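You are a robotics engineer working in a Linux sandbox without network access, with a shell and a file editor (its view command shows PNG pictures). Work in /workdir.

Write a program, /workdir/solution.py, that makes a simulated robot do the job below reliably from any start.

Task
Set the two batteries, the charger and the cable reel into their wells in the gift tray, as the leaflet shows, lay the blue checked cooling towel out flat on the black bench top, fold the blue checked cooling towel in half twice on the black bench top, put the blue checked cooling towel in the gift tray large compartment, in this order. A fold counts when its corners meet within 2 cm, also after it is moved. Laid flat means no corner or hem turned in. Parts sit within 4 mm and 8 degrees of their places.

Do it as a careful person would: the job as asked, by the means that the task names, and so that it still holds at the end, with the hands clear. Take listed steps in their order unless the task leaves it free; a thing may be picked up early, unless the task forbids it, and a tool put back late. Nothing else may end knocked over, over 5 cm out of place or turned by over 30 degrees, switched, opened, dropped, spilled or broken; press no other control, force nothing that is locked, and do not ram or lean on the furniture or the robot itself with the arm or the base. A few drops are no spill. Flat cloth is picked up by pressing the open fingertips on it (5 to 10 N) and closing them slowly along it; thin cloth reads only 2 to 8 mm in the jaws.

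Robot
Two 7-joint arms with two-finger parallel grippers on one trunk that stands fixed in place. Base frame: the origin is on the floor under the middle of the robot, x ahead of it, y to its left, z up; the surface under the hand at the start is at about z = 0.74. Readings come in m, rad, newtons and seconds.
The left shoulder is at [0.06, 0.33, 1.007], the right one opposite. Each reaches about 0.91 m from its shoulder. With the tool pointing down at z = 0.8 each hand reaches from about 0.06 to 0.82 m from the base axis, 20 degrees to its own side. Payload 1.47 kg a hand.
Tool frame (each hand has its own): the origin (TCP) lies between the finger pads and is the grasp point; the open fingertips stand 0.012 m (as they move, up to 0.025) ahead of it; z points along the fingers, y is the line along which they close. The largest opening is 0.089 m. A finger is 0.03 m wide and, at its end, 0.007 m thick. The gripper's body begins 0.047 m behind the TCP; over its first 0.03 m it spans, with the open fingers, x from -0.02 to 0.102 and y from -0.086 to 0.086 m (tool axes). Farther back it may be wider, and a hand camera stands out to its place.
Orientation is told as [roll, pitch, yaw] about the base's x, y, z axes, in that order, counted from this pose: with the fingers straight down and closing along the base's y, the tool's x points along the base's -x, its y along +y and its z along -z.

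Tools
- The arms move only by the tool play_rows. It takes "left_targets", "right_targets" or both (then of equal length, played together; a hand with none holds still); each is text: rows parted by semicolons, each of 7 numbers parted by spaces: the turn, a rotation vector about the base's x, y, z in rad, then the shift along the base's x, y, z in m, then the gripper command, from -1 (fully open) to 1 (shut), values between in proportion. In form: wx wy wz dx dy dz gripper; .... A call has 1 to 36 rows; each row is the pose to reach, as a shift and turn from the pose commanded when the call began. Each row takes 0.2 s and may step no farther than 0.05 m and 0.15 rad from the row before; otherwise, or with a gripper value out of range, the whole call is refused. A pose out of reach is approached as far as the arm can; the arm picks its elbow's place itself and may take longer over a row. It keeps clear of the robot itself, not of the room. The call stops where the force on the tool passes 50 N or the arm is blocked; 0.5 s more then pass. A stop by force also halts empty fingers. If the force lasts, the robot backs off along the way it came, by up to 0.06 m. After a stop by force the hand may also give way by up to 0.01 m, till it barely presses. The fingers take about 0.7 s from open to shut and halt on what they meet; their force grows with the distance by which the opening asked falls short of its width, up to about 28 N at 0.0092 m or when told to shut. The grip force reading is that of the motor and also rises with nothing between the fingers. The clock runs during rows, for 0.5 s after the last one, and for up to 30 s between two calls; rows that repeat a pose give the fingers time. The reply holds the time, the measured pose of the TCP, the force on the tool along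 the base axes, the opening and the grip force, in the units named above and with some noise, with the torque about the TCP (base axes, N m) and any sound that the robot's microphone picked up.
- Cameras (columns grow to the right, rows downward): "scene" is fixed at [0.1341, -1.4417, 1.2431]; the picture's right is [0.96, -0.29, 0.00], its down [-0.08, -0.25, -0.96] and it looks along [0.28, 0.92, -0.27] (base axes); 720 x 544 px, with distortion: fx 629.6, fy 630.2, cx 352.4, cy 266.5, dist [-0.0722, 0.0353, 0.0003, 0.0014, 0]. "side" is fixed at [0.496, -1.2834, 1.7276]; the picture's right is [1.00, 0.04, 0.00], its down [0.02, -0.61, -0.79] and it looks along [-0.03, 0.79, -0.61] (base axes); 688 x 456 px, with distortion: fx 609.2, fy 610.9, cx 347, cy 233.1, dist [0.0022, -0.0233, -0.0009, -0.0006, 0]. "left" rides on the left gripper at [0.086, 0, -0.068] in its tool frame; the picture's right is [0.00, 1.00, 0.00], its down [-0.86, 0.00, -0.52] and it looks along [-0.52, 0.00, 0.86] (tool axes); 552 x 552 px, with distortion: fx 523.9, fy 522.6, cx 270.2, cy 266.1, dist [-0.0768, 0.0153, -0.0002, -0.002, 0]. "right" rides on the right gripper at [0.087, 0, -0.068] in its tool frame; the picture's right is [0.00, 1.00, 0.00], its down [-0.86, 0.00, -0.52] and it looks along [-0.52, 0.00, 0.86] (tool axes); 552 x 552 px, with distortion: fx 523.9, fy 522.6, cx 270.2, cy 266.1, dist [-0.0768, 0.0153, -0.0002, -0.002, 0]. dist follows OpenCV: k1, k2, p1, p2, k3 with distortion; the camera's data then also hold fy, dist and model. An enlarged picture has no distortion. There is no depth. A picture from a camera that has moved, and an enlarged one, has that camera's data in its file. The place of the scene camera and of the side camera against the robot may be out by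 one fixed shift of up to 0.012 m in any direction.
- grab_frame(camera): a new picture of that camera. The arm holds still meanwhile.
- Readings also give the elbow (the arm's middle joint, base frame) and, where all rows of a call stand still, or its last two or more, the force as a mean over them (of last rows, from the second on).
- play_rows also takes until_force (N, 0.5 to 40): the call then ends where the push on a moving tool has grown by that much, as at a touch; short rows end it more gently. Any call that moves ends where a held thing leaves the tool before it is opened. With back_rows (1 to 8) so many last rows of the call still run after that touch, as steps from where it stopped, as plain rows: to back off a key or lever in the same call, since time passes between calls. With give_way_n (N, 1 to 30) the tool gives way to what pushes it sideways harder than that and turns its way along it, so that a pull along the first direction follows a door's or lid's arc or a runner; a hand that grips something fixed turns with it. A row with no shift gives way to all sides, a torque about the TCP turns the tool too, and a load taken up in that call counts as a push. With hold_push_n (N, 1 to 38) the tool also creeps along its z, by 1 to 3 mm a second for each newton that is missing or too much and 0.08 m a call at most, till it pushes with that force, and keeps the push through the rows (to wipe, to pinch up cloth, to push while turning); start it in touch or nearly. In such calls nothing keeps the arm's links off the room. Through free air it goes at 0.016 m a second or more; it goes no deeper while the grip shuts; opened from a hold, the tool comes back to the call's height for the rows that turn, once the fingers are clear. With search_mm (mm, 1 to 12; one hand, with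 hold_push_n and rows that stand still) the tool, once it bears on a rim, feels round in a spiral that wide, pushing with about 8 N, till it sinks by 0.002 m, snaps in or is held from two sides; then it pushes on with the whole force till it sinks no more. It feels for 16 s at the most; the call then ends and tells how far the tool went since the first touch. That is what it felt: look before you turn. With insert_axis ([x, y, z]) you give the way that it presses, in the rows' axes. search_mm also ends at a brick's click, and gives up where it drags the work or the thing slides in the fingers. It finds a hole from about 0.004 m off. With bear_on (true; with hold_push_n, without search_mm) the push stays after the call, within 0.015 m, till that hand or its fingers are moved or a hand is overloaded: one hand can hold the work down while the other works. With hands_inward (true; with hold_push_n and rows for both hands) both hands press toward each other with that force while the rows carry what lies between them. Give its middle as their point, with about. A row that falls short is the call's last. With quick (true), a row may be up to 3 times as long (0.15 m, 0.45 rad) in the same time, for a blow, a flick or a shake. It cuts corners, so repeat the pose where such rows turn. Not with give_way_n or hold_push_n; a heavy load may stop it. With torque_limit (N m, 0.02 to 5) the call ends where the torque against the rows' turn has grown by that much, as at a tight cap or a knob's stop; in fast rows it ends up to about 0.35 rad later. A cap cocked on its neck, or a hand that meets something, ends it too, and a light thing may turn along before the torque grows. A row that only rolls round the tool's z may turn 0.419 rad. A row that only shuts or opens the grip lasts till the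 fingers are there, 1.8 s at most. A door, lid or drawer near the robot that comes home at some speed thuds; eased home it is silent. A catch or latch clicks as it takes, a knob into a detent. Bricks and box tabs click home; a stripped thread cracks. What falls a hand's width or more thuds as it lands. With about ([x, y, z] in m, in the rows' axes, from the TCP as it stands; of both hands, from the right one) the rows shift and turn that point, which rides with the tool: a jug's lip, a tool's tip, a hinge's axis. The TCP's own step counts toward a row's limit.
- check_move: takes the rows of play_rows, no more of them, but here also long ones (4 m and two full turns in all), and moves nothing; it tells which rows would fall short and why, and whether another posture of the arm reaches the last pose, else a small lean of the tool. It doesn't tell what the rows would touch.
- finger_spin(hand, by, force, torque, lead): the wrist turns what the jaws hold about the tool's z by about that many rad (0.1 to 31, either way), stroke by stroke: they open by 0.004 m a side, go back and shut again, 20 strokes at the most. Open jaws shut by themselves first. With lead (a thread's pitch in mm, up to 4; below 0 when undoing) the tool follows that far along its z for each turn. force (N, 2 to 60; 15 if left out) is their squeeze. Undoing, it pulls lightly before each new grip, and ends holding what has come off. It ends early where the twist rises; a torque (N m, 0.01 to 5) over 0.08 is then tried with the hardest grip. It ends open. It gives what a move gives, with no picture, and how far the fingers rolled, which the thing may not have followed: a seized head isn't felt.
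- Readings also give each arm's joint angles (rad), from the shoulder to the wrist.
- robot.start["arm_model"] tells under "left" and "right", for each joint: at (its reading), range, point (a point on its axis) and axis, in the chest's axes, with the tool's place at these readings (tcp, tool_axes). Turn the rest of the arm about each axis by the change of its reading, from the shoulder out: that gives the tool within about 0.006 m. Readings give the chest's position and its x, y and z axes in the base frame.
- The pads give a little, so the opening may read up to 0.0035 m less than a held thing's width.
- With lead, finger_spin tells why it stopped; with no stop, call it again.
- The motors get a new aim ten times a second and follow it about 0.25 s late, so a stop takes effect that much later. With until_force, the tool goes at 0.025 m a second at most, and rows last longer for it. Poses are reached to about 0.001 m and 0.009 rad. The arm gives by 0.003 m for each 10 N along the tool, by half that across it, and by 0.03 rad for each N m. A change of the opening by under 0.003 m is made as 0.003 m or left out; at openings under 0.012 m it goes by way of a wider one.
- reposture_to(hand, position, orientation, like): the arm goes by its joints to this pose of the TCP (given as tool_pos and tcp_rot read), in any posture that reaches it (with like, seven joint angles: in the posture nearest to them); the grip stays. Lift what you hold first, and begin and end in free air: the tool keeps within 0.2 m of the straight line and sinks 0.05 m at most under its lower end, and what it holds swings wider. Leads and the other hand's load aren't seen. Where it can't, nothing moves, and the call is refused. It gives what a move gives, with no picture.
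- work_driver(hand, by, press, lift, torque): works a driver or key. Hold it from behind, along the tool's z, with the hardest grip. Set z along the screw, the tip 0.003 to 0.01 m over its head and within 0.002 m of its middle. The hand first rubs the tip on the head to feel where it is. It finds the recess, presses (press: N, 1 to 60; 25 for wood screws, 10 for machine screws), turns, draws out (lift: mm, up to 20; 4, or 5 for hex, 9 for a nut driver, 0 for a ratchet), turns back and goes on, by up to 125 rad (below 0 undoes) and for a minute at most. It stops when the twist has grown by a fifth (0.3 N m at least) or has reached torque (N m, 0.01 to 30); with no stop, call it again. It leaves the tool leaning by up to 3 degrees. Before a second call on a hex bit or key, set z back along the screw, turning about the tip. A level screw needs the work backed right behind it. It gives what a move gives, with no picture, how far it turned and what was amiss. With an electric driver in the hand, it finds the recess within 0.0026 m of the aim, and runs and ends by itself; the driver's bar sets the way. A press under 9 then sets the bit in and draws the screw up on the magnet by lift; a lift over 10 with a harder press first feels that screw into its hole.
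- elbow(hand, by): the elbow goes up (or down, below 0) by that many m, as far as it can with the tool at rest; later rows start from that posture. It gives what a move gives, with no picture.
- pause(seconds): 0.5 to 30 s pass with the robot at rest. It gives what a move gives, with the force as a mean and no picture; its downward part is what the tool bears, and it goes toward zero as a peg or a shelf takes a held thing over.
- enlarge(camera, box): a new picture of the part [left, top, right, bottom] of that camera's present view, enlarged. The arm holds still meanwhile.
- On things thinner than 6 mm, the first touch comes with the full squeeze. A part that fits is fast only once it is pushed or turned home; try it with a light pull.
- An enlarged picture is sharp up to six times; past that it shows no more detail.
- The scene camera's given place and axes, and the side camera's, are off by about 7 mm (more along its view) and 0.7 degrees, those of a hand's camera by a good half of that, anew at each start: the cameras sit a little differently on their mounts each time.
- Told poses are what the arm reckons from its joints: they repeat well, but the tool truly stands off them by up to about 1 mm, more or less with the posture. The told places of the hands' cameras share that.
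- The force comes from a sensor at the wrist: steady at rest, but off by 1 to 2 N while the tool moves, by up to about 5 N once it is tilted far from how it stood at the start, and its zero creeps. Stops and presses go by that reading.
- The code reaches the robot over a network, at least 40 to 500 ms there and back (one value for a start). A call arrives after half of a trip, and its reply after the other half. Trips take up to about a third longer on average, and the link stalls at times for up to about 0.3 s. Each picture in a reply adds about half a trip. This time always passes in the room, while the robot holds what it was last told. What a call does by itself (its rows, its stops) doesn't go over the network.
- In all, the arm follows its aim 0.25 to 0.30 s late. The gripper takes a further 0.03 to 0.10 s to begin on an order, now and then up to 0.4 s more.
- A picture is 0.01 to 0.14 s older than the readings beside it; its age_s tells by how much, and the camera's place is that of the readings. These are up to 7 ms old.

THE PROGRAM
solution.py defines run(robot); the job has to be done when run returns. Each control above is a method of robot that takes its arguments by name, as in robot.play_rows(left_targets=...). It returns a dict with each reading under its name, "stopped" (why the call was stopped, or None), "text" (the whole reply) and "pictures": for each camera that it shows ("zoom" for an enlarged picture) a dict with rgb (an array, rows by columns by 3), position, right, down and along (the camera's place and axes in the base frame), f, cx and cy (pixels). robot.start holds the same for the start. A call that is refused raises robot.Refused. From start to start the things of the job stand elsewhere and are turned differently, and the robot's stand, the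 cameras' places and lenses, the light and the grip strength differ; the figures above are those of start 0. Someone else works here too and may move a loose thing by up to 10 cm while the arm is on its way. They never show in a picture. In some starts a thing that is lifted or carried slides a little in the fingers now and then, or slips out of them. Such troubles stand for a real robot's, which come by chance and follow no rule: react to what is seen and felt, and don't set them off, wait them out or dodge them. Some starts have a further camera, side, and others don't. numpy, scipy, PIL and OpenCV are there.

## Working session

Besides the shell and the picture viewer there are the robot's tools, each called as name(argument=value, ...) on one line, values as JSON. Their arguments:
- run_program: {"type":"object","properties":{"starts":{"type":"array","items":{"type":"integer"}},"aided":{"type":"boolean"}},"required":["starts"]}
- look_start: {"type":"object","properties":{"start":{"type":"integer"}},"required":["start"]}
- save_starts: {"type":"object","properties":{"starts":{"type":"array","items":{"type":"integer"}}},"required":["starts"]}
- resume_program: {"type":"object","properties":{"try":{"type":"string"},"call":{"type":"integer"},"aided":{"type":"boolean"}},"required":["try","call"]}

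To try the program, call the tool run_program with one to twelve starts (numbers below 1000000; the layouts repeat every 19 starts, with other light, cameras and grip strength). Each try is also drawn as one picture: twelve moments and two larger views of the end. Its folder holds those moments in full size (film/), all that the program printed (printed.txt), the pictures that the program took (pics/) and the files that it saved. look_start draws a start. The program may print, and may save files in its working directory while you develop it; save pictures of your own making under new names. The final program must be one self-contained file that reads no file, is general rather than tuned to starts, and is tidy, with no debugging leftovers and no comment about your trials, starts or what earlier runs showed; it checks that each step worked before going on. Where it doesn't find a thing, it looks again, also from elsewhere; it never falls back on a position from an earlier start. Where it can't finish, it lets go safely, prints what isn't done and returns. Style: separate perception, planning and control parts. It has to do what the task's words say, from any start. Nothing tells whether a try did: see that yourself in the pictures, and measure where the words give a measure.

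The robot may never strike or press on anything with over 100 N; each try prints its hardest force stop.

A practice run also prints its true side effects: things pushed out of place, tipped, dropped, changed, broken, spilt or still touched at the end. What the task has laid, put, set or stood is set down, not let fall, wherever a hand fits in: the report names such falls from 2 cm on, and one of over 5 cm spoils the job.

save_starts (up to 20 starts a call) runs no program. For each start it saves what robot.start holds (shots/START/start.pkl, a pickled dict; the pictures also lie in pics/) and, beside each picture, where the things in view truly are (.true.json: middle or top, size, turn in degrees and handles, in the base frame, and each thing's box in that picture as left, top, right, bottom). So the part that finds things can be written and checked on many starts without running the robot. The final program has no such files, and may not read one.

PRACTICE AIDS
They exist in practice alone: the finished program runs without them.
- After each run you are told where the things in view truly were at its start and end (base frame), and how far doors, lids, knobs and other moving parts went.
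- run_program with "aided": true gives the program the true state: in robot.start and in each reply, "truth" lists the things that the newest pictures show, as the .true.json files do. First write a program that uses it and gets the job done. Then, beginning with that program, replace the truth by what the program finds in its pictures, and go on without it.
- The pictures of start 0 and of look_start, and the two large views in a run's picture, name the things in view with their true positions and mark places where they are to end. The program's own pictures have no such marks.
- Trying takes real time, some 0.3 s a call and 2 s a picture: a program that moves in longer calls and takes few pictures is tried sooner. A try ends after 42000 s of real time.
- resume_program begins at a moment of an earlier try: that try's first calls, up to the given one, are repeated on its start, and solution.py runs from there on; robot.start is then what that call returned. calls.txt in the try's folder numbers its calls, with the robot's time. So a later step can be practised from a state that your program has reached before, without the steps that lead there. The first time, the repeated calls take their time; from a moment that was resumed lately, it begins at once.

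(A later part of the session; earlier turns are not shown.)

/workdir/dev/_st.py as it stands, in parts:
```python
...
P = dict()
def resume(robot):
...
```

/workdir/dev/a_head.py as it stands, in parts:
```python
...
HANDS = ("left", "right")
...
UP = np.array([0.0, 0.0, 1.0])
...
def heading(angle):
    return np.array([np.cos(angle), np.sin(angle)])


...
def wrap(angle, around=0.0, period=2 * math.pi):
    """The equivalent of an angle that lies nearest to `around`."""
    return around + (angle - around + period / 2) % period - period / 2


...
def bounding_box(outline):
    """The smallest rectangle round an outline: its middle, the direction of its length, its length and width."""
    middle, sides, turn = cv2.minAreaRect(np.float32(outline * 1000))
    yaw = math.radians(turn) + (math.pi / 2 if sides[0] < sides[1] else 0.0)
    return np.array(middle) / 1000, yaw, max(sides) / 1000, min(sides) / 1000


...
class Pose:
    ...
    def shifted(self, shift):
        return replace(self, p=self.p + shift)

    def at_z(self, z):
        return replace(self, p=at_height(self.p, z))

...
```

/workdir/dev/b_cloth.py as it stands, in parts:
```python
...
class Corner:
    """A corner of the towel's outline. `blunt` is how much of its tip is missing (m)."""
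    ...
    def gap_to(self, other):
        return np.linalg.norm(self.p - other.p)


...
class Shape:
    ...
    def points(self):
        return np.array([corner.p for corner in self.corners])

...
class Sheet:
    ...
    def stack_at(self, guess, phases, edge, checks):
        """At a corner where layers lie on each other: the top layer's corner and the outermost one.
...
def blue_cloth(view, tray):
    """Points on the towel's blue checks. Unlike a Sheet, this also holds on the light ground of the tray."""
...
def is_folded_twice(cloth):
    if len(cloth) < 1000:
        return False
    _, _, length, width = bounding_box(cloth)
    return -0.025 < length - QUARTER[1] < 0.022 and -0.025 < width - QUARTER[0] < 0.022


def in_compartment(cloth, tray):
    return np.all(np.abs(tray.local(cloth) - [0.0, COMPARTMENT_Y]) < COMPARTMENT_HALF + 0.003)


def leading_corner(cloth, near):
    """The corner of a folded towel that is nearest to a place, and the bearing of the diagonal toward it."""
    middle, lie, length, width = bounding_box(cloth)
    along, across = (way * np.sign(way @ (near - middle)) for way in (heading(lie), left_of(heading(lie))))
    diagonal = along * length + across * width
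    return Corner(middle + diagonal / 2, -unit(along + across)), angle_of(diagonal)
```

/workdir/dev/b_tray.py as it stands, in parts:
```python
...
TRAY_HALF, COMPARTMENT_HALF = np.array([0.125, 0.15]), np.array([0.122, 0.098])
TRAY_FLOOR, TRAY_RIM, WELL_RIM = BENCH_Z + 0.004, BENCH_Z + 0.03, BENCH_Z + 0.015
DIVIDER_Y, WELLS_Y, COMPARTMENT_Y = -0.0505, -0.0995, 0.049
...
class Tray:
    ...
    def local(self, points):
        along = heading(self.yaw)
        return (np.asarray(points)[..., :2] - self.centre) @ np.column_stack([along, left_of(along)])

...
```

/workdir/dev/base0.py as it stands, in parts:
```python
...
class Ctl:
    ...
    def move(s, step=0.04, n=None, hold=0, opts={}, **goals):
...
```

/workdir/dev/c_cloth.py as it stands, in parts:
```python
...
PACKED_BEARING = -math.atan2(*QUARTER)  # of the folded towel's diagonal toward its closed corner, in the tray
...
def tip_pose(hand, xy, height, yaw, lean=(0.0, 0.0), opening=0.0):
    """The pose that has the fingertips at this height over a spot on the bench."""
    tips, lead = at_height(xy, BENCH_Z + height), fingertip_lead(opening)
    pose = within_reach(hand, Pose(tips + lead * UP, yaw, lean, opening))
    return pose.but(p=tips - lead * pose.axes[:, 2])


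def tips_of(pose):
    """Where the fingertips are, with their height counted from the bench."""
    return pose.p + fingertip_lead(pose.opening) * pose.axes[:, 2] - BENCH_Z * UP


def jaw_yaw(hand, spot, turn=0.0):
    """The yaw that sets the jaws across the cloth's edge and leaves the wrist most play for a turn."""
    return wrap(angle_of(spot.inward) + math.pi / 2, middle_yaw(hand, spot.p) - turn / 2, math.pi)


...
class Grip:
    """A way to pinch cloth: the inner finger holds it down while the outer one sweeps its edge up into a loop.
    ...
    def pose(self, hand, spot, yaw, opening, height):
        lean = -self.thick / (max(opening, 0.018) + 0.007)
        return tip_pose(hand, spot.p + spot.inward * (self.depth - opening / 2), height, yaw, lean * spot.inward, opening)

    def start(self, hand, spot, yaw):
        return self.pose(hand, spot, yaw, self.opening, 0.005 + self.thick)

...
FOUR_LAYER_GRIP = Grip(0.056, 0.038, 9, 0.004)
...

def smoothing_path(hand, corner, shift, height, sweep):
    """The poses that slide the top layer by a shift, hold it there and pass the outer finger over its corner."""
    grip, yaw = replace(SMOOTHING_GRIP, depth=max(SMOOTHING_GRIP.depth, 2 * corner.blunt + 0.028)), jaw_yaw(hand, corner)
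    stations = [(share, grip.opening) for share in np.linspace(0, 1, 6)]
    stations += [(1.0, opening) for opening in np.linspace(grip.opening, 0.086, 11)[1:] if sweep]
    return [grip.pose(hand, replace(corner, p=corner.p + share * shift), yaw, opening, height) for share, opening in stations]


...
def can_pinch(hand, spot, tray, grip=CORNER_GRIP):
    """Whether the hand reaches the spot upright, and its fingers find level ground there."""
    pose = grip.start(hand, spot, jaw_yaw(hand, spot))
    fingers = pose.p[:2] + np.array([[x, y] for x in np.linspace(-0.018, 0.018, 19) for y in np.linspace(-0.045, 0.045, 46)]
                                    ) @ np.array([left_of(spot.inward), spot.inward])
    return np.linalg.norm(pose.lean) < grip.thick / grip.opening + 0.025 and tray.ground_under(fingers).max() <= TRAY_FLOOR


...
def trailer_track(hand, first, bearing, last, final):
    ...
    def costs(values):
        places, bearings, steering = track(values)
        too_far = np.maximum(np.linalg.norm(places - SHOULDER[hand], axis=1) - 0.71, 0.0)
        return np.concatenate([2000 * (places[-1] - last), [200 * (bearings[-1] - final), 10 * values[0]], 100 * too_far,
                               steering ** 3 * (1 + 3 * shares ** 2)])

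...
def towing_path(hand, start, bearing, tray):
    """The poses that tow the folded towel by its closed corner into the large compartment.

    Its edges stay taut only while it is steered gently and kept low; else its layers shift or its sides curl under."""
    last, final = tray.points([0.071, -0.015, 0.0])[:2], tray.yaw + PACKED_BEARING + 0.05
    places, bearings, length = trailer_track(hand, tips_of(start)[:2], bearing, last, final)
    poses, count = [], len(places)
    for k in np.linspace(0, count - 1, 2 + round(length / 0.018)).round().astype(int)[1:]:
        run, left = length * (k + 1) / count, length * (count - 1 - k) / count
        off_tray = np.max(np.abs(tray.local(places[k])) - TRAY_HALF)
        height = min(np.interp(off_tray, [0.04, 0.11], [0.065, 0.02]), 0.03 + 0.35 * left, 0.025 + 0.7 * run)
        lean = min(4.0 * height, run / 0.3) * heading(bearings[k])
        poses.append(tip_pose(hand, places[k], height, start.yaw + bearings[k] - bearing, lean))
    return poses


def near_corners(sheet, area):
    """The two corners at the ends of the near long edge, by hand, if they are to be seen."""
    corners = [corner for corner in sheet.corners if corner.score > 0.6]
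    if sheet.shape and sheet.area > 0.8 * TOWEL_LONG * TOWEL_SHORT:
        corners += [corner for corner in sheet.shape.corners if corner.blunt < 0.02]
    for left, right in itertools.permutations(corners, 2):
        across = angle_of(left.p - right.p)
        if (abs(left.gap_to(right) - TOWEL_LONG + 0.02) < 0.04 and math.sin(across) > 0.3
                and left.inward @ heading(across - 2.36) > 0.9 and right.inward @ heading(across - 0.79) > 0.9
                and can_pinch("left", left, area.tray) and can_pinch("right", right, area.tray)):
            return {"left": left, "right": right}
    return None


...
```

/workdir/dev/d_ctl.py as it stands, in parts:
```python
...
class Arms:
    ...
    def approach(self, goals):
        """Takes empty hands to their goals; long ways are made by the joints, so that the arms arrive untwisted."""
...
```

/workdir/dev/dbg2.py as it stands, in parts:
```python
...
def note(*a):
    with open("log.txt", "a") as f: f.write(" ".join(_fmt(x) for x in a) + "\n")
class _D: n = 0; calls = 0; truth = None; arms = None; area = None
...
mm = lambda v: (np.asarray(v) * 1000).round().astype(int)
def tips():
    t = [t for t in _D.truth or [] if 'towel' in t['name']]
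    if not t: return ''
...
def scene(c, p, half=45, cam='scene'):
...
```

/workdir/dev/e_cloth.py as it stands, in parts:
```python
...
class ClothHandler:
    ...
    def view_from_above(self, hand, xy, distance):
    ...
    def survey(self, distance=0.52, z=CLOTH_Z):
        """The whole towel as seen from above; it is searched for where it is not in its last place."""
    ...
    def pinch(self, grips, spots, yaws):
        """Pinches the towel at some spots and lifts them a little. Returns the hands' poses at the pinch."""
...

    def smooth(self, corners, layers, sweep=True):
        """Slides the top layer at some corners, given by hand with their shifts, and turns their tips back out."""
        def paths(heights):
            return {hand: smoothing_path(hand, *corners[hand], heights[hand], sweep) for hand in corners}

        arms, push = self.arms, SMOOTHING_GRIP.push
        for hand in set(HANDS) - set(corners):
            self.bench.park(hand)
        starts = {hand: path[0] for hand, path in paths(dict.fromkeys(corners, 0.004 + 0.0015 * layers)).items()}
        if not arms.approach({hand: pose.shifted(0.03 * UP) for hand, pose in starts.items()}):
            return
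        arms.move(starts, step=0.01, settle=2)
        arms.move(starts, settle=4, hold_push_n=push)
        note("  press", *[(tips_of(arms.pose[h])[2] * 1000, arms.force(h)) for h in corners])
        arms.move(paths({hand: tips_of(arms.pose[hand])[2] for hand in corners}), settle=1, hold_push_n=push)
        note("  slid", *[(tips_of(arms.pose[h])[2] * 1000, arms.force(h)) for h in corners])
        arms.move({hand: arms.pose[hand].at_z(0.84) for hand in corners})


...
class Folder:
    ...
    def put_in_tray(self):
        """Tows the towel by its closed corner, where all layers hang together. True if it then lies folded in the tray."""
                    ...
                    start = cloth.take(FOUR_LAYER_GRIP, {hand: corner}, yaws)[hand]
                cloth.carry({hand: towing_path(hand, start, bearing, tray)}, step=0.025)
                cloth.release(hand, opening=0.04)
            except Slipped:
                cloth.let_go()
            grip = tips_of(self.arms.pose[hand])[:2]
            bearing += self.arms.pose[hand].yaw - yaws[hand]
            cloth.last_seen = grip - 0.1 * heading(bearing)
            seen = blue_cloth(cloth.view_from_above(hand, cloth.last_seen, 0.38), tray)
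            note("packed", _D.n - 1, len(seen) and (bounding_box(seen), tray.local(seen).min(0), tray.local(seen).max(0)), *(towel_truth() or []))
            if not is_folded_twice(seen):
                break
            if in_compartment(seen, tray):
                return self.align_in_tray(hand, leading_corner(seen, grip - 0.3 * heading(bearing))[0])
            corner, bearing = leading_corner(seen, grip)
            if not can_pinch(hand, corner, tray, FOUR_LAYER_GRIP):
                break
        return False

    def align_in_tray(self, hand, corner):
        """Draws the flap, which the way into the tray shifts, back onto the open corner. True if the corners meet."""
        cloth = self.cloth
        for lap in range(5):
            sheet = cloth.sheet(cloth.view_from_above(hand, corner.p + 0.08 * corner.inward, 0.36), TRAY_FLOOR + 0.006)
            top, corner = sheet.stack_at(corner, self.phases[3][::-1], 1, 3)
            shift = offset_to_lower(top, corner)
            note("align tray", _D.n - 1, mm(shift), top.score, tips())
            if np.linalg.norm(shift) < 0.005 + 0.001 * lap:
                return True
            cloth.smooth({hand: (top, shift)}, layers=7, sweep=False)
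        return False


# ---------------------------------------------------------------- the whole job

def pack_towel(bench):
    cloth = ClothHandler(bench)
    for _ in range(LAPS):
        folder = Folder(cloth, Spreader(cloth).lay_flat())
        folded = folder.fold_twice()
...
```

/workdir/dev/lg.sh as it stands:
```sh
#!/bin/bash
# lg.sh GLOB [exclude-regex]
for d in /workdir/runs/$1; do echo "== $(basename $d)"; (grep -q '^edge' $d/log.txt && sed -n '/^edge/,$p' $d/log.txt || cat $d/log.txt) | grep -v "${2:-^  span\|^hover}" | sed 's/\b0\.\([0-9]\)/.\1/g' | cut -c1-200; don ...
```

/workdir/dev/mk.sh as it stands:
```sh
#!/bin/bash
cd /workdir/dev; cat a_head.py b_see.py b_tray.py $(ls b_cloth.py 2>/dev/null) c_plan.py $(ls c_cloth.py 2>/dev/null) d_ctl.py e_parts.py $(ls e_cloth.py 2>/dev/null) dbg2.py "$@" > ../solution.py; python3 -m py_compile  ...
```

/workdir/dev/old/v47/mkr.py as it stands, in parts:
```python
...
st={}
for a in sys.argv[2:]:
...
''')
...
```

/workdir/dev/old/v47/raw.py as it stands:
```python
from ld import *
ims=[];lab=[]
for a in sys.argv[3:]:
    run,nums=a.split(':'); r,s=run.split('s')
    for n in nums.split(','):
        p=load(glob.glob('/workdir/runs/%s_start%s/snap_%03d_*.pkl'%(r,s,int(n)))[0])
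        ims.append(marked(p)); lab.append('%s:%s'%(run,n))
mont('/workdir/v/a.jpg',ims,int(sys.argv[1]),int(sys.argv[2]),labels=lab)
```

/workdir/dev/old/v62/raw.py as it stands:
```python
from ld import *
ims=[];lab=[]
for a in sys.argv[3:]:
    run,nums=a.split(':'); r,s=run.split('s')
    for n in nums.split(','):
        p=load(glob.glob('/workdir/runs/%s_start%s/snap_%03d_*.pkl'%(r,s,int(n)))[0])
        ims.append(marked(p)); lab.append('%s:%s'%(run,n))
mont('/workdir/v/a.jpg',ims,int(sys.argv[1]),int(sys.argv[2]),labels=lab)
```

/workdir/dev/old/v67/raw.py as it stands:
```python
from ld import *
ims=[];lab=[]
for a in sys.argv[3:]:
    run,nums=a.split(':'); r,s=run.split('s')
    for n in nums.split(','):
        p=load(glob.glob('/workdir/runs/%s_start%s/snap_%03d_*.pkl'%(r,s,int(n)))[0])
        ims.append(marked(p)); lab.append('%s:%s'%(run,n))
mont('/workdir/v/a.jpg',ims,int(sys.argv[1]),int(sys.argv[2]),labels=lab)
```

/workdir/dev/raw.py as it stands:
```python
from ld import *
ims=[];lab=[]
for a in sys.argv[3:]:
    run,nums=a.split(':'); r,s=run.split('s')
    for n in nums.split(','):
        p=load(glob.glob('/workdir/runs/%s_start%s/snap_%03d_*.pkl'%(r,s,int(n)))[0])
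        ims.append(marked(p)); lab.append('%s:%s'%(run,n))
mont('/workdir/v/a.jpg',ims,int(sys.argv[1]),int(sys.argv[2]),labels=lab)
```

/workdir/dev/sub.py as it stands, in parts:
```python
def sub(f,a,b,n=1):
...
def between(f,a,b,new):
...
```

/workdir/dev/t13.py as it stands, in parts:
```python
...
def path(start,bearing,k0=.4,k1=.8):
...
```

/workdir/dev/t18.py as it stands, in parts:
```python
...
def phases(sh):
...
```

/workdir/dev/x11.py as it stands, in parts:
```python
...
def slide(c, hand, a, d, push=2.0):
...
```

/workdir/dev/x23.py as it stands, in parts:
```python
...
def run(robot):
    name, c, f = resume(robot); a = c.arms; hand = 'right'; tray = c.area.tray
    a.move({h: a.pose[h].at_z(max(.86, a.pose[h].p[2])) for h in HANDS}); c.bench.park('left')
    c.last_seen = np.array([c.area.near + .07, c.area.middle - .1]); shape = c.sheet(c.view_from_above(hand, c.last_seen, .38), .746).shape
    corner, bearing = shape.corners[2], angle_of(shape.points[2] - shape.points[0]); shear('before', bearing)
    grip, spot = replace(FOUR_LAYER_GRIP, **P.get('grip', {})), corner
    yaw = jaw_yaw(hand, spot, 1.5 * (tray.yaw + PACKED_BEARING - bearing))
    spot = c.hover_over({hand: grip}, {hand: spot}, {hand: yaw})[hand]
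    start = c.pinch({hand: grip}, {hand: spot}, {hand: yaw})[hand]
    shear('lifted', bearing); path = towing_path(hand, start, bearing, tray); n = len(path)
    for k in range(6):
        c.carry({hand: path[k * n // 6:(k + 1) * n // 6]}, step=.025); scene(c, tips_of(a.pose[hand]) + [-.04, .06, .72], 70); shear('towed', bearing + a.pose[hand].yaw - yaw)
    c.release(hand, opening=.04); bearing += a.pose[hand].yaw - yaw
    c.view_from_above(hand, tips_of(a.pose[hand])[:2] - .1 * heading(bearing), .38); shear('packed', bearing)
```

View /workdir/v/a.jpg

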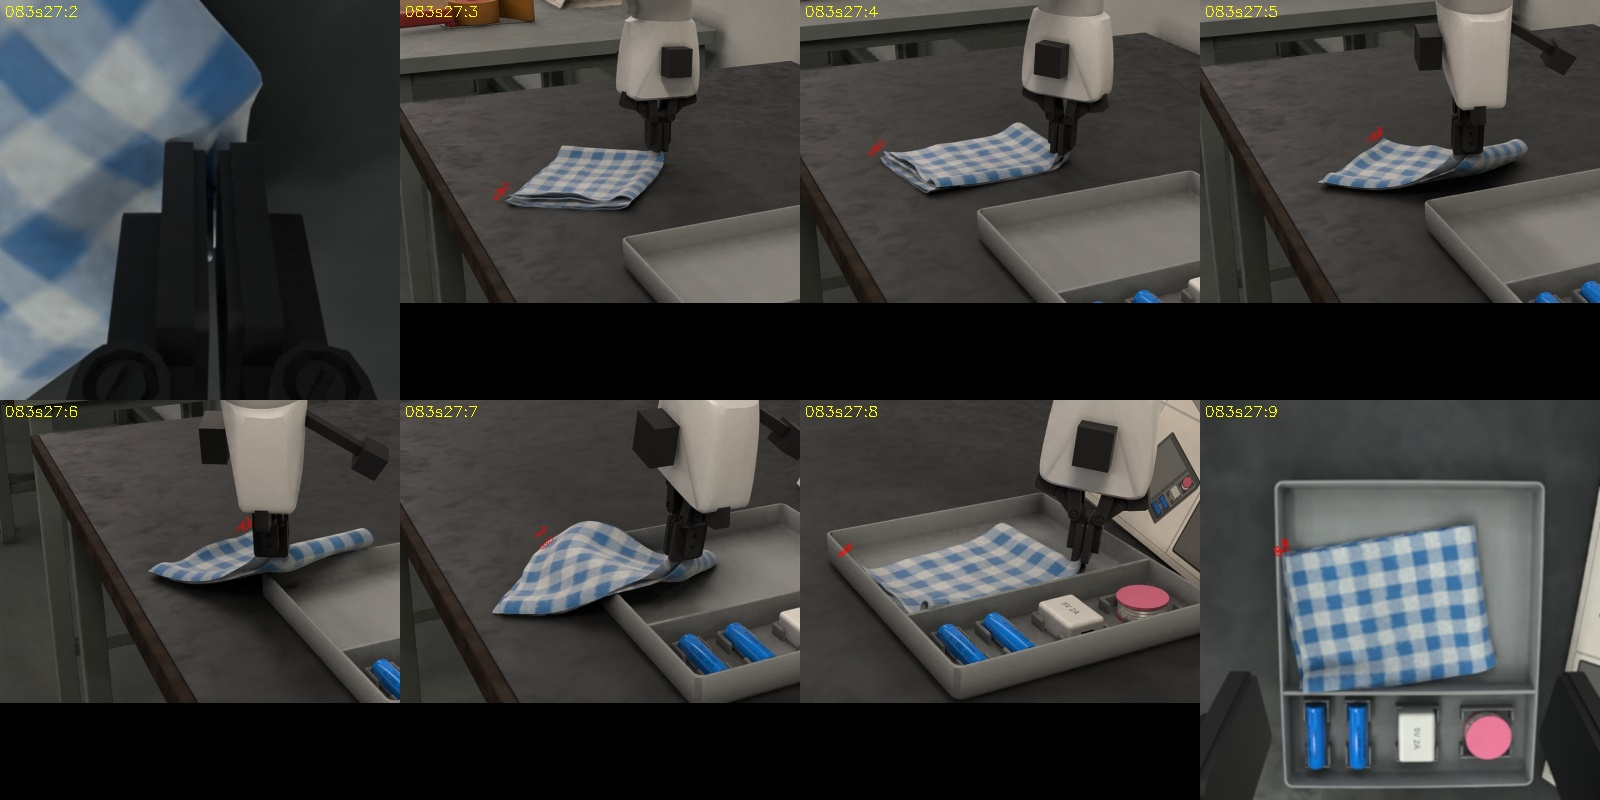

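```bash
cd /workdir/dev && grep -n "COMPARTMENT\|DIVIDER_Y =\|TRAY_FLOOR =\|TRAY_HALF =" b_tray.py | head; cat > /tmp/p.py <<'EOF'
from sub import *
sub('c_cloth.py', 'tray.points([0.071, -0.015, 0.0])[:2], tray.yaw + PACKED_BEARING + 0.05', 'tray.points([0.082, -0.013, 0.0])[:2], tray.yaw + PACKED_BEARING - 0.04')
sub('c_cloth.py', 'steering ** 3 * (1 + 3 * shares ** 2)])', 'steering ** 3 * np.where(steering > 0, 4.0, 1.0)])')
between('b_cloth.py', 'def in_compartment(', 'def leading_corner(', '''def room_in_compartment(cloth, tray):
    """How far the towel stays clear of the large compartment's walls; below 0 where it reaches over them."""
    return np.min(COMPARTMENT_HALF - np.abs(tray.local(cloth) - [0.0, COMPARTMENT_Y]))


''')
sub('c_cloth.py', 'def near_corners(', '''def centring_path(hand, cloth, tray):
    """The poses in which both fingers, pressing on the folded towel, slide it to the middle of the large compartment."""
    middle, lie, _, _ = bounding_box(cloth)
    goal, turn = tray.points([0.0, COMPARTMENT_Y, 0.0])[:2], wrap(tray.yaw - lie, 0.0, math.pi)
    yaw = jaw_yaw(hand, Corner(middle, heading(lie)))
    return [tip_pose(hand, middle + share * (goal - middle), 0.014, yaw + share * turn, opening=0.07) for share in np.linspace(0, 1, 9)]


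def near_corners(''')
between('e_cloth.py', '            seen = blue_cloth(cloth.view_from_above(hand, cloth.last_seen, 0.38), tray)', '# ---------------------------------------------------------------- the whole job', '''            seen = blue_cloth(cloth.view_from_above(hand, cloth.last_seen, 0.38), tray)
            note("packed", _D.n - 1, len(seen) and (bounding_box(seen), room_in_compartment(seen, tray)), tips())
            if not is_folded_twice(seen):
                break
            if room_in_compartment(seen, tray) > -0.025:
                return self.settle_in_tray(hand, seen)
            corner, bearing = leading_corner(seen, grip)
            if not can_pinch(hand, corner, tray, FOUR_LAYER_GRIP):
                break
        return False

    def settle_in_tray(self, hand, seen):
        """Slides the towel clear of the walls. True if it then lies there with its corners together."""
        cloth, tray = self.cloth, self.area.tray
        cloth.last_seen = tray.points([0.0, COMPARTMENT_Y, 0.0])[:2]
        for _ in range(3):
            if room_in_compartment(seen, tray) > 0.006:
                break
            cloth.slide(hand, centring_path(hand, seen, tray))
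            seen = blue_cloth(cloth.view_from_above(hand, cloth.last_seen, 0.38), tray)
            note("centred", _D.n - 1, len(seen) and (bounding_box(seen), room_in_compartment(seen, tray)), tips())
            if not is_folded_twice(seen):
                return False
        corner, _ = leading_corner(seen, tray.points([-0.2, 0.2, 0.0])[:2])
        sheet = cloth.sheet(cloth.view_from_above(hand, corner.p + 0.08 * corner.inward, 0.36), TRAY_FLOOR + 0.006)
        top, outer = sheet.stack_at(corner, self.phases[3][::-1], 1, 3)
        note("in tray", _D.n - 1, mm(outer.edges @ (top.p - outer.p)), top.score, tips())
        return room_in_compartment(seen, tray) > 0.0 and top.score > 0.8 and top.gap_to(outer) < 0.016


''')
sub('e_cloth.py', '''    def smooth(self, corners, layers, sweep=True):''', '''    def slide(self, hand, path):
        """Presses lightly at the first of some poses and slides through the others."""
        arms = self.arms
        arms.approach({hand: path[0].shifted(0.04 * UP)})
        arms.move({hand: path[0]}, step=0.01, settle=2)
        arms.move({hand: path[0]}, settle=6, hold_push_n=2.5)
        arms.move({hand: [pose.at_z(arms.pose[hand].p[2]) for pose in path]}, settle=1, hold_push_n=2.5)
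        arms.move({hand: arms.pose[hand].at_z(0.84)})

    def smooth(self, corners, layers):''')
sub('e_cloth.py', 'heights[hand], sweep)', 'heights[hand])')
sub('c_cloth.py', 'def smoothing_path(hand, corner, shift, height, sweep):', 'def smoothing_path(hand, corner, shift, height):')
sub('c_cloth.py', '11)[1:] if sweep]', '11)[1:]]')
EOF
PYTHONPATH=. python3 /tmp/p.py; python3 t22.py | cut -c1-170; cat > x24.py <<'EOF'
def run(robot):
    name, c, f = resume(robot); a = c.arms
    a.move({h: a.pose[h].at_z(max(.86, a.pose[h].p[2])) for h in HANDS})
    c.last_seen = np.array([c.area.near + .07, c.area.middle - .1]); f.sheet = c.survey(.36, .746)
    if P.get('force'):
        _r = room_in_compartment; n = [0]
        def r(s, t):
            n[0] += 1; return min(_r(s, t), 0.001) if n[0] < 4 else _r(s, t)
        globals()['room_in_compartment'] = r
    note('RESULT', f.put_in_tray(), tips())
EOF
sed -n '/^class Bench/,/^class PartSetter/p' e_parts.py
```

```text
5:TRAY_HALF, COMPARTMENT_HALF = np.array([0.125, 0.15]), np.array([0.122, 0.098])
7:DIVIDER_Y, WELLS_Y, COMPARTMENT_Y = -0.0505, -0.0995, 0.049
(0.56, -0.34) 0.16 43 0.02s [-12, -63, -64, -65, -67, -68, -70, -71, -72, -68, -51, -40, -24, -8, 3, 18, 33, 43, 43, 43, 42, 42] minb -100 lean [np.float64(0.08), np.floa
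(0.61, -0.19) 0.2 33 0.02s [-15, -77, -76, -73, -72, -73, -74, -70, -60, -53, -36, -7, 19, 43, 44, 44, 43] minb -81 lean [np.float64(-0.03), np.float64(-0.06), np.float64
(0.46, -0.19) 0.25 38 0.02s [-14, -70, -71, -71, -75, -77, -78, -79, -76, -58, -43, -29, -9, 10, 30, 48, 48, 47, 46] minb -95 lean [np.float64(0.08), np.float64(0.08), np
(0.46, -0.34) 0.16 45 0.02s [-11, -61, -62, -67, -67, -72, -72, -75, -75, -79, -62, -48, -31, -16, -2, 12, 24, 39, 46, 47, 44, 45, 43] minb -106 lean [np.float64(0.08), n
(0.61, -0.34) 0.12 40 0.01s [-13, -67, -68, -69, -70, -71, -72, -74, -73, -59, -48, -35, -20, -2, 15, 33, 45, 44, 44, 43] minb -94 lean [np.float64(0.08), np.float64(0.08
(0.5, -0.49) 0.03 45 0.02s [-12, -63, -62, -66, -65, -68, -68, -71, -70, -73, -58, -44, -29, -15, -2, 11, 23, 36, 42, 43, 42, 43, 41] minb -102 lean [np.float64(0.08), np
(0.53, -0.26) 0.22 41 0.02s [-13, -65, -66, -69, -69, -70, -71, -73, -74, -62, -50, -35, -20, -4, 13, 29, 44, 45, 44, 43, 42] minb -97 lean [np.float64(0.08), np.float64(
(0.61, -0.26) 0.13 33 0.02s [-15, -74, -74, -73, -73, -74, -74, -70, -60, -53, -35, -6, 19, 43, 44, 44, 44] minb -82 lean [np.float64(0.07), np.float64(0.08), np.float64(
class Bench:
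    """The robot at the bench, and what it has seen there."""

    def __init__(self, robot):
        self.arms, self.eyes = Arms(robot), Eyes(robot)
        self.tray = None
        self.parts = []

    def park(self, hand):
        self.arms.travel({hand: parking_pose(hand)}, clear=0.9)
        self.arms.straighten(hand)

    def withdraw(self):
        """Sets down whatever a hand may still hold and takes both hands clear."""
        arms = self.arms
        for hand in HANDS:
            pose = arms.pose[hand]
            if arms.opening(hand) > pose.opening + (0.008 if pose.opening else 0.0004):
                arms.move({hand: within_reach(hand, pose.at_z(0.78))}, step=0.01, until_force=4)
                arms.move({hand: arms.pose[hand].but(opening=min(arms.opening(hand) + 0.02, FULL_OPENING))}, settle=2)
            self.park(hand)

    def look_at(self, hand, xy, distance):
        """A picture of a spot on the bench from above, or None where the arm cannot take one."""
        target = at_height(xy, BENCH_Z)
        pose = (viewpoint(hand, target, distance, SIDE[hand] * math.pi, self.tray)
                or viewpoint(hand, target, distance, middle_yaw(hand, target), self.tray))
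        if pose is None:
            return None
        if self.arms.pose[hand].opening == 0:
            pose.opening = 0.0
        self.arms.travel({hand: pose}, clear=0.86)
        return self.eyes.look(hand)

    def locate_tray(self):
        """Searches for the tray, then measures it from straight above."""
        spots = [] if self.tray is None else [self.tray.centre]
        for xy in spots + [(0.5, -0.3), (0.65, -0.3), (0.5, -0.55), (0.5, -0.05), (0.35, -0.3)]:
            view = self.look_at("right", xy, 0.55)
            tray = view and find_tray(view)
            view = tray and self.look_at("right", tray.centre + [0.0, -0.02], 0.45)
            tray = view and find_tray(view)
            if tray:
                self.tray = tray
                return
        raise Unfinished("the gift tray was not found")

    def find_edge(self):
        """How far ahead the bench begins."""
        for xy in ((0.35, 0.0), (0.45, -0.1), (0.3, 0.1)):
            view = self.look_at("right", xy, 0.45)
            edge = view and find_bench_edge(view)
            if edge:
                return edge
        raise Unfinished("the bench's edge was not found")

    def note_parts(self, view, kinds=(BATTERY, CHARGER, REEL)):
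        seen = [part for kind in kinds for part in find_parts(view, kind, self.tray)]
        self.parts = seen + [old for old in self.parts if all(old.gap_to(new) > 0.025 for new in seen)]
        return seen

    def search_parts(self, enough):
        """Looks over the bench, nearer and nearer, until `enough` holds for the parts seen."""
        near = [(-0.12, -0.08), (-0.12, 0.17), (-0.08, 0.4), (-0.1, -0.25), (0.0, 0.0), (0.12, 0.45), (-0.15, 0.62)]
        for distance, shift in ((0.5, (0.0, 0.0)), (0.36, (-0.04, 0.1)), (0.42, (0.05, -0.06))):
            for spot in near:
                if enough(self.parts):
                    return True
                xy = self.tray.points(at_height(np.add(spot, shift), 0.0))
                view = xy[1] < 0.3 and self.look_at("right", xy, distance)
                if view:
                    self.note_parts(view)
        return enough(self.parts)

    def calibrate(self, hand):
        """Finds how a hand's camera sits on its mount, from several views of one resting part."""
        for _ in range(3):
            plans = [(calibration_poses(hand, part.p, self.tray), part) for part in self.parts if part.kind is not CHARGER]
            poses, part = max(plans, key=lambda plan: len(plan[0]) + 0.5 * (plan[1].kind is REEL), default=([], None))
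            sightings = []
            for pose in poses:
                self.arms.travel({hand: pose}, clear=0.86)
                view = self.eyes.look(hand)
                seen = [new for new in self.note_parts(view, [part.kind]) if new.gap_to(part) < 0.03]
                sightings += [(view.picture, new) for new in seen[:1]]
            if len(sightings) < max(2, len(poses) - 2):
                self.parts = [other for other in self.parts if other is not part]
                continue
            mount, misfits = fit_mount(sightings)
            if np.median(misfits) < 1.0 and misfits.max() < 3.0:
                self.eyes.mount[hand] = mount
                return

    def get_to_know(self):
        self.park("left")
        self.locate_tray()
        self.search_parts(lambda parts: len(parts) >= len(WELLS))
        self.calibrate("right")
        self.park("right")
        self.calibrate("left")
        self.park("left")
        self.locate_tray()


# ---------------------------------------------------------------- the job: parts into their wells

class PartSetter:
```

```bash
cd /workdir/dev && python3 mkr.py x24.py 'force=1'
```

```text
(no output)
```

resume_program(try="074_start27", call=346, aided=true)

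```text
start 27: the program ran to its end; ended at 671 s after 41 calls; force stops 0; side effects: none; picture: runs/084_start27/film.png
truly, at the start (base frame, m): gift battery middle [0.387, -0.179, 0.749], turned 14.0 degrees; gift battery middle [0.445, 0.004, 0.749], turned -126.0 degrees; charger middle [0.369, -0.394, 0.751], turned 27.0 degrees; cable reel middle [0.524, -0.04, 0.749], turned -97.0 degrees; blue checked cooling towel middle [0.635, 0.386, 0.756], its own corners [[0.574, 0.431, 0.741], [0.522, 0.37, 0.741], [0.751, 0.408, 0.742], [0.757, 0.475, 0.741]], 30% lying open; black bench top top [0.67, -0.02, 0.74], turned 90.0 degrees; gift tray large compartment top [0.56, -0.291, 0.744], turned -90.0 degrees; gift tray middle [0.56, -0.34, 0.755], turned -90.0 degrees
truly, at the end (base frame, m): gift battery middle [0.509, -0.441, 0.754], turned 0.0 degrees; gift battery middle [0.466, -0.441, 0.753], turned 0.0 degrees; charger middle [0.568, -0.439, 0.755], turned -90.0 degrees; cable reel middle [0.64, -0.441, 0.753], turned -99.0 degrees; blue checked cooling towel middle [0.566, -0.29, 0.748], its own corners [[0.466, -0.216, 0.752], [0.463, -0.217, 0.752], [0.483, -0.227, 0.753], [0.472, -0.232, 0.756]], 27% lying open; black bench top top [0.67, -0.02, 0.74], turned 90.0 degrees; gift tray large compartment top [0.56, -0.291, 0.744], turned -90.0 degrees; gift tray middle [0.56, -0.34, 0.755], turned -90.0 degrees; leaflet middle [0.832, -0.302, 0.873], turned -99.0 degrees
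```

resume_program(try="073_start22", call=314, aided=true)

```text
start 22: the program ran to its end; ended at 665 s after 40 calls; force stops 0; side effects: none; picture: runs/085_start22/film.png
truly, at the start (base frame, m): gift battery middle [0.286, -0.175, 0.749], turned 32.0 degrees; gift battery middle [0.322, -0.037, 0.749], turned 176.0 degrees; charger middle [0.314, -0.354, 0.751], turned 91.0 degrees; cable reel middle [0.31, 0.077, 0.749], turned -21.0 degrees; blue checked cooling towel middle [0.591, 0.446, 0.757], its own corners [[0.529, 0.506, 0.741], [0.492, 0.44, 0.741], [0.719, 0.453, 0.742], [0.753, 0.472, 0.741]], 29% lying open; black bench top top [0.62, 0.13, 0.74], turned 90.0 degrees; gift tray large compartment top [0.51, -0.141, 0.744], turned -90.0 degrees; gift tray middle [0.51, -0.19, 0.755], turned -90.0 degrees
truly, at the end (base frame, m): gift battery middle [0.458, -0.29, 0.753], turned 0.0 degrees; gift battery middle [0.416, -0.291, 0.753], turned 0.0 degrees; charger middle [0.518, -0.29, 0.755], turned -89.0 degrees; cable reel middle [0.589, -0.29, 0.753], turned -56.0 degrees; blue checked cooling towel middle [0.509, -0.139, 0.748], its own corners [[0.419, -0.068, 0.746], [0.412, -0.069, 0.745], [0.424, -0.069, 0.75], [0.408, -0.075, 0.754]], 26% lying open; black bench top top [0.62, 0.13, 0.74], turned 90.0 degrees; gift tray large compartment top [0.51, -0.141, 0.744], turned -90.0 degrees; gift tray middle [0.51, -0.19, 0.755], turned -90.0 degrees; leaflet middle [0.849, -0.127, 0.873], turned -93.0 degrees
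```

```bash
cd /workdir/dev && ./lg.sh '08[45]*'
```

```text
== 084_start27
074s27 {'force': 1}
survey 0 call 350 .251 ([148. 198. 148. 194.] 1 (2 1 3 1)) -3,2,1 4,-4,3 0,2,11 -2,1,10 SPREAD 10
== tow [.488 .154] .929
  touch (4.000 2.913 6.140 15.017)
  touch (4.401 3.016 9.120 -11.180)
pinched 4.400
gripped 4 [-119 -163   -3]
packed 5 (([ .55  -.306] .055 .194 .160) -.001) -5,7,11 -8,6,11 12,-5,13 1,-9,15 SPREAD 22
centred 6 (([ .561 -.294] 3.142 .194 .160) .014) -5,7,11 -8,6,11 12,-4,12 1,-9,15 SPREAD 22
in tray 7 [13 21] 1.452 -5,7,11 -8,6,11 12,-4,12 1,-9,15 SPREAD 22
RESULT False -5,7,11 -8,6,11 12,-4,12 1,-9,15 SPREAD 22
== 085_start22
073s22 {'force': 1}
survey 0 call 321 .263 ([151. 196. 150. 210.] 2 (8 2 3 1)) -1,4,1 3,-2,0 -5,7,4 3,-10,8 SPREAD 19
== tow [.438 .23 ] .955
  touch (4.000 2.206 4.540 20.844)
  touch (4.692 2.122 8.140 -20.923)
pinched 4.800
gripped 4 [-122 -150   -9]
packed 5 (([ .533 -.15 ] 3.070 .198 .149) -.003) 3,2,5 -4,1,4 8,1,9 -8,-5,13 SPREAD 18
centred 6 (([ .511 -.143] 3.142 .198 .150) .023) 3,2,5 -4,1,4 8,1,9 -8,-5,13 SPREAD 18
in tray 7 [ 2 16] 1.416 3,2,5 -4,1,4 8,1,9 -8,-5,13 SPREAD 18
RESULT True 3,2,5 -4,1,4 8,1,9 -8,-5,13 SPREAD 18
```

```bash
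cd /workdir/dev && python3 - <<'EOF'
s=open('x23.py').read()
s=s.replace("    start = c.pinch(", "    if P.get('fixed'): Grip.levelled = lambda s, l: s\n    start = c.pinch(")
s=s.replace("scene(c, tips_of(a.pose[hand]) + [-.04, .06, .72], 70)", "scene(c, tips_of(a.pose[hand]) + [0, 0, .735], 26 if k < 3 else 60)")
open('x23.py','w').write(s)
EOF
python3 mkr.py x23.py 'fixed=1,grip=dict(thick=.0046)'
```

```text
(no output)
```

resume_program(try="074_start27", call=346, aided=true)

```text
start 27: the program ran to its end; ended at 645 s after 38 calls; force stops 0; side effects: none; picture: runs/086_start27/film.png
truly, at the start (base frame, m): gift battery middle [0.387, -0.179, 0.749], turned 14.0 degrees; gift battery middle [0.445, 0.004, 0.749], turned -126.0 degrees; charger middle [0.369, -0.394, 0.751], turned 27.0 degrees; cable reel middle [0.524, -0.04, 0.749], turned -97.0 degrees; blue checked cooling towel middle [0.635, 0.386, 0.756], its own corners [[0.574, 0.431, 0.741], [0.522, 0.37, 0.741], [0.751, 0.408, 0.742], [0.757, 0.475, 0.741]], 30% lying open; black bench top top [0.67, -0.02, 0.74], turned 90.0 degrees; gift tray large compartment top [0.56, -0.291, 0.744], turned -90.0 degrees; gift tray middle [0.56, -0.34, 0.755], turned -90.0 degrees
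truly, at the end (base frame, m): gift battery middle [0.508, -0.441, 0.754], turned 0.0 degrees; gift battery middle [0.466, -0.441, 0.753], turned 0.0 degrees; charger middle [0.568, -0.439, 0.755], turned -90.0 degrees; cable reel middle [0.64, -0.441, 0.753], turned -99.0 degrees; blue checked cooling towel middle [0.552, -0.302, 0.748], its own corners [[0.449, -0.232, 0.752], [0.447, -0.234, 0.752], [0.464, -0.243, 0.754], [0.453, -0.248, 0.757]], 27% lying open; black bench top top [0.67, -0.02, 0.74], turned 90.0 degrees; gift tray large compartment top [0.56, -0.291, 0.744], turned -90.0 degrees; gift tray middle [0.56, -0.34, 0.755], turned -90.0 degrees; leaflet middle [0.832, -0.302, 0.873], turned -99.0 degrees
```

```bash
cd /workdir/dev && python3 mkr.py x23.py 'fixed=1,grip=dict(thick=.0036)'
```

```text
(no output)
```

resume_program(try="074_start27", call=346, aided=true)

```text
start 27: the program ran to its end; ended at 647 s after 39 calls; force stops 0; side effects: none; picture: runs/087_start27/film.png
truly, at the start (base frame, m): gift battery middle [0.387, -0.179, 0.749], turned 14.0 degrees; gift battery middle [0.445, 0.004, 0.749], turned -126.0 degrees; charger middle [0.369, -0.394, 0.751], turned 27.0 degrees; cable reel middle [0.524, -0.04, 0.749], turned -97.0 degrees; blue checked cooling towel middle [0.635, 0.386, 0.756], its own corners [[0.574, 0.431, 0.741], [0.522, 0.37, 0.741], [0.751, 0.408, 0.742], [0.757, 0.475, 0.741]], 30% lying open; black bench top top [0.67, -0.02, 0.74], turned 90.0 degrees; gift tray large compartment top [0.56, -0.291, 0.744], turned -90.0 degrees; gift tray middle [0.56, -0.34, 0.755], turned -90.0 degrees
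truly, at the end (base frame, m): gift battery middle [0.508, -0.441, 0.754], turned 0.0 degrees; gift battery middle [0.466, -0.441, 0.753], turned 0.0 degrees; charger middle [0.568, -0.439, 0.755], turned -90.0 degrees; cable reel middle [0.64, -0.441, 0.753], turned -99.0 degrees; blue checked cooling towel middle [0.56, -0.297, 0.748], its own corners [[0.464, -0.22, 0.751], [0.459, -0.221, 0.752], [0.479, -0.235, 0.754], [0.468, -0.238, 0.756]], 27% lying open; black bench top top [0.67, -0.02, 0.74], turned 90.0 degrees; gift tray large compartment top [0.56, -0.291, 0.744], turned -90.0 degrees; gift tray middle [0.56, -0.34, 0.755], turned -90.0 degrees; leaflet middle [0.832, -0.302, 0.873], turned -99.0 degrees
```

```bash
cd /workdir/dev && ./lg.sh '08[67]*' '^  touch\|^hover'; grep -h touch ../runs/08[67]*/log.txt | tail -n 20 | awk 'NR%7==0'; python3 raw.py 4 400 086s27:3,4,5,7 087s27:3,4,5,7
```

```text
== 086_start27
074s27 {'fixed': 1, 'grip': {'thick': .0046}}
before 0 0,0,1 7,-5,3 3,0,11 1,-1,10 SPREAD 10
pinched 3.200
gripped 2 [-119 -163   -3]
lifted 2 0,0,2 8,-5,4 7,6,10 4,0,12 SPREAD 13
towed 3 0,0,4 4,-5,6 8,14,8 6,2,14 SPREAD 19
towed 4 0,0,4 5,-4,5 6,15,8 5,3,14 SPREAD 19
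towed 5 0,0,4 4,-4,6 4,15,8 6,3,13 SPREAD 19
towed 6 0,0,5 4,-5,6 12,18,9 13,5,14 SPREAD 24
towed 7 0,0,3 4,-6,4 13,11,6 13,1,6 SPREAD 19
towed 8 0,0,11 2,-3,11 11,14,13 16,5,16 SPREAD 20
packed 9 0,0,11 2,-2,11 10,15,13 16,5,16 SPREAD 19
== 087_start27
074s27 {'fixed': 1, 'grip': {'thick': .0036}}
before 0 0,0,1 7,-5,3 3,0,11 1,-1,10 SPREAD 10
pinched 3.200
gripped 2 [-119 -162   -3]
lifted 2 0,0,3 8,-5,5 7,7,10 5,1,12 SPREAD 13
towed 3 0,0,4 5,-5,6 10,14,8 8,3,14 SPREAD 20
towed 4 0,0,4 5,-4,6 10,15,8 7,4,14 SPREAD 20
towed 5 0,0,4 5,-5,6 11,16,8 10,4,14 SPREAD 22
towed 6 0,0,5 4,-5,6 18,18,7 16,5,11 SPREAD 27
towed 7 0,0,4 4,-6,5 17,14,8 17,2,8 SPREAD 24
towed 8 0,0,10 1,-5,11 14,16,13 18,5,16 SPREAD 24
packed 9 0,0,10 1,-5,11 14,16,13 18,5,15 SPREAD 24
```

View /workdir/v/a.jpg

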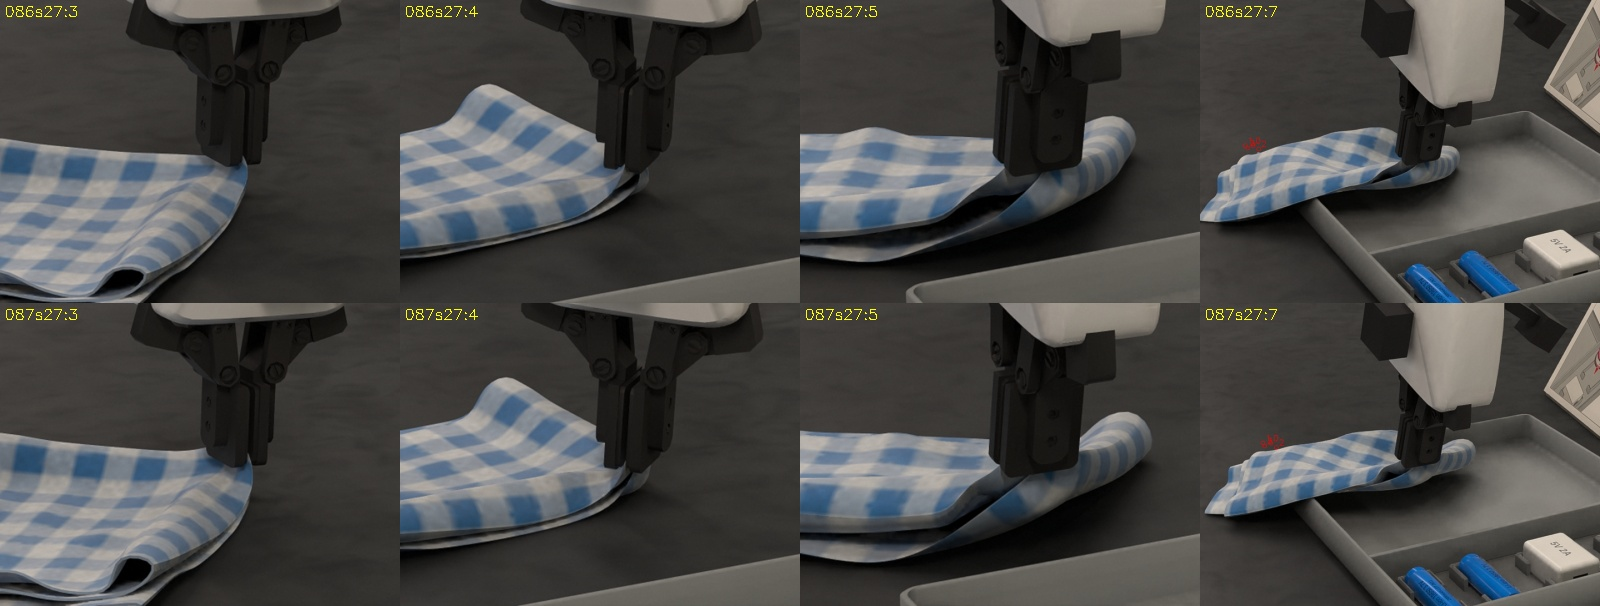

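```bash
cd /workdir/dev && python3 - <<'EOF'
s=open('x23.py').read()
s=s.replace("    if P.get('fixed')", """    if 'edge' in P:
        e = spot.edges; k = P['edge']; spot = Corner(spot.p + P.get('aside', .018) * e[1 - k], e[k]); yaw = jaw_yaw(hand, spot, 1.5 * (tray.yaw + PACKED_BEARING - bearing))
        note('inward', spot.inward); a.move({hand: grip.start(hand, spot, yaw).shifted(.05 * UP)})
    if P.get('fixed')""")
open('x23.py','w').write(s)
EOF
python3 mkr.py x23.py 'edge=1'
```

```text
(no output)
```

resume_program(try="074_start27", call=346, aided=true)

```text
start 27: the program ran to its end; ended at 647 s after 39 calls; force stops 0; side effects: none; picture: runs/088_start27/film.png
truly, at the start (base frame, m): gift battery middle [0.387, -0.179, 0.749], turned 14.0 degrees; gift battery middle [0.445, 0.004, 0.749], turned -126.0 degrees; charger middle [0.369, -0.394, 0.751], turned 27.0 degrees; cable reel middle [0.524, -0.04, 0.749], turned -97.0 degrees; blue checked cooling towel middle [0.635, 0.386, 0.756], its own corners [[0.574, 0.431, 0.741], [0.522, 0.37, 0.741], [0.751, 0.408, 0.742], [0.757, 0.475, 0.741]], 30% lying open; black bench top top [0.67, -0.02, 0.74], turned 90.0 degrees; gift tray large compartment top [0.56, -0.291, 0.744], turned -90.0 degrees; gift tray middle [0.56, -0.34, 0.755], turned -90.0 degrees
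truly, at the end (base frame, m): gift battery middle [0.508, -0.441, 0.754], turned 0.0 degrees; gift battery middle [0.466, -0.441, 0.753], turned 0.0 degrees; charger middle [0.568, -0.439, 0.755], turned -90.0 degrees; cable reel middle [0.64, -0.441, 0.753], turned -99.0 degrees; blue checked cooling towel middle [0.569, -0.286, 0.749], its own corners [[0.478, -0.203, 0.751], [0.473, -0.203, 0.752], [0.492, -0.218, 0.754], [0.483, -0.217, 0.757]], 27% lying open; black bench top top [0.67, -0.02, 0.74], turned 90.0 degrees; gift tray large compartment top [0.56, -0.291, 0.744], turned -90.0 degrees; gift tray middle [0.56, -0.34, 0.755], turned -90.0 degrees; leaflet middle [0.832, -0.302, 0.873], turned -99.0 degrees
```

```bash
cd /workdir/dev && python3 mkr.py x23.py 'edge=0'
```

```text
(no output)
```

resume_program(try="074_start27", call=346, aided=true)

```text
start 27: the program ran to its end; ended at 650 s after 42 calls; force stops 0; side effects: none; picture: runs/089_start27/film.png
truly, at the start (base frame, m): gift battery middle [0.387, -0.179, 0.749], turned 14.0 degrees; gift battery middle [0.445, 0.004, 0.749], turned -126.0 degrees; charger middle [0.369, -0.394, 0.751], turned 27.0 degrees; cable reel middle [0.524, -0.04, 0.749], turned -97.0 degrees; blue checked cooling towel middle [0.635, 0.386, 0.756], its own corners [[0.574, 0.431, 0.741], [0.522, 0.37, 0.741], [0.751, 0.408, 0.742], [0.757, 0.475, 0.741]], 30% lying open; black bench top top [0.67, -0.02, 0.74], turned 90.0 degrees; gift tray large compartment top [0.56, -0.291, 0.744], turned -90.0 degrees; gift tray middle [0.56, -0.34, 0.755], turned -90.0 degrees
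truly, at the end (base frame, m): gift battery middle [0.508, -0.441, 0.754], turned 0.0 degrees; gift battery middle [0.466, -0.441, 0.753], turned 0.0 degrees; charger middle [0.568, -0.439, 0.755], turned -90.0 degrees; cable reel middle [0.64, -0.441, 0.753], turned -99.0 degrees; blue checked cooling towel middle [0.556, -0.31, 0.75], its own corners [[0.453, -0.237, 0.752], [0.451, -0.238, 0.751], [0.46, -0.27, 0.753], [0.457, -0.27, 0.753]], 26% lying open; black bench top top [0.67, -0.02, 0.74], turned 90.0 degrees; gift tray large compartment top [0.56, -0.291, 0.744], turned -90.0 degrees; gift tray middle [0.56, -0.34, 0.755], turned -90.0 degrees; leaflet middle [0.832, -0.302, 0.873], turned -99.0 degrees
```

```bash
cd /workdir/dev && ./lg.sh '08[89]*' '^hover'; python3 raw.py 5 320 088s27:3,4,5,7,9 089s27:3,4,5,7,9
```

```text
== 088_start27
074s27 {'edge': 1}
before 0 0,0,1 7,-5,3 3,0,11 1,-1,10 SPREAD 10
inward [-.064 -.998]
  touch (4.000 3.011 5.160 -12.387)
pinched 6.100
gripped 2 [-126 -154   -2]
lifted 2 0,0,2 7,-4,4 7,4,11 4,2,11 SPREAD 12
towed 3 0,0,4 4,-5,5 13,8,11 10,4,11 SPREAD 17
towed 4 0,0,4 5,-4,5 12,9,11 9,5,12 SPREAD 16
towed 5 0,0,4 4,-4,5 12,12,10 11,6,12 SPREAD 19
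towed 6 0,0,4 3,-4,5 16,13,9 15,6,12 SPREAD 22
towed 7 0,0,3 3,-5,4 15,12,8 13,5,6 SPREAD 22
towed 8 0,0,10 1,-5,11 14,14,14 15,5,16 SPREAD 23
packed 9 0,0,10 0,-5,11 14,15,13 14,6,16 SPREAD 24
== 089_start27
074s27 {'edge': 0}
before 0 0,0,1 7,-5,3 3,0,11 1,-1,10 SPREAD 10
inward [-.998  .057]
  touch (4.000 3.917 6.380 27.536)
  touch (5.000 3.833 8.840 -2.345)
pinched 5.100
gripped 2 [-107 -173   -3]
lifted 2 0,0,4 4,-4,4 5,3,11 4,0,11 SPREAD 10
towed 3 0,0,4 4,-5,5 15,9,11 15,4,12 SPREAD 19
towed 4 0,0,4 4,-3,5 14,10,11 15,5,11 SPREAD 18
towed 5 0,0,5 4,-3,5 18,12,12 19,6,12 SPREAD 22
towed 6 0,0,5 4,-3,5 24,12,9 24,7,10 SPREAD 27
towed 7 0,0,1 3,-4,1 32,6,8 31,3,6 SPREAD 33
towed 8 0,0,11 0,-2,10 33,9,13 33,5,13 SPREAD 35
packed 9 0,0,11 1,-2,10 33,8,12 33,5,12 SPREAD 34
```

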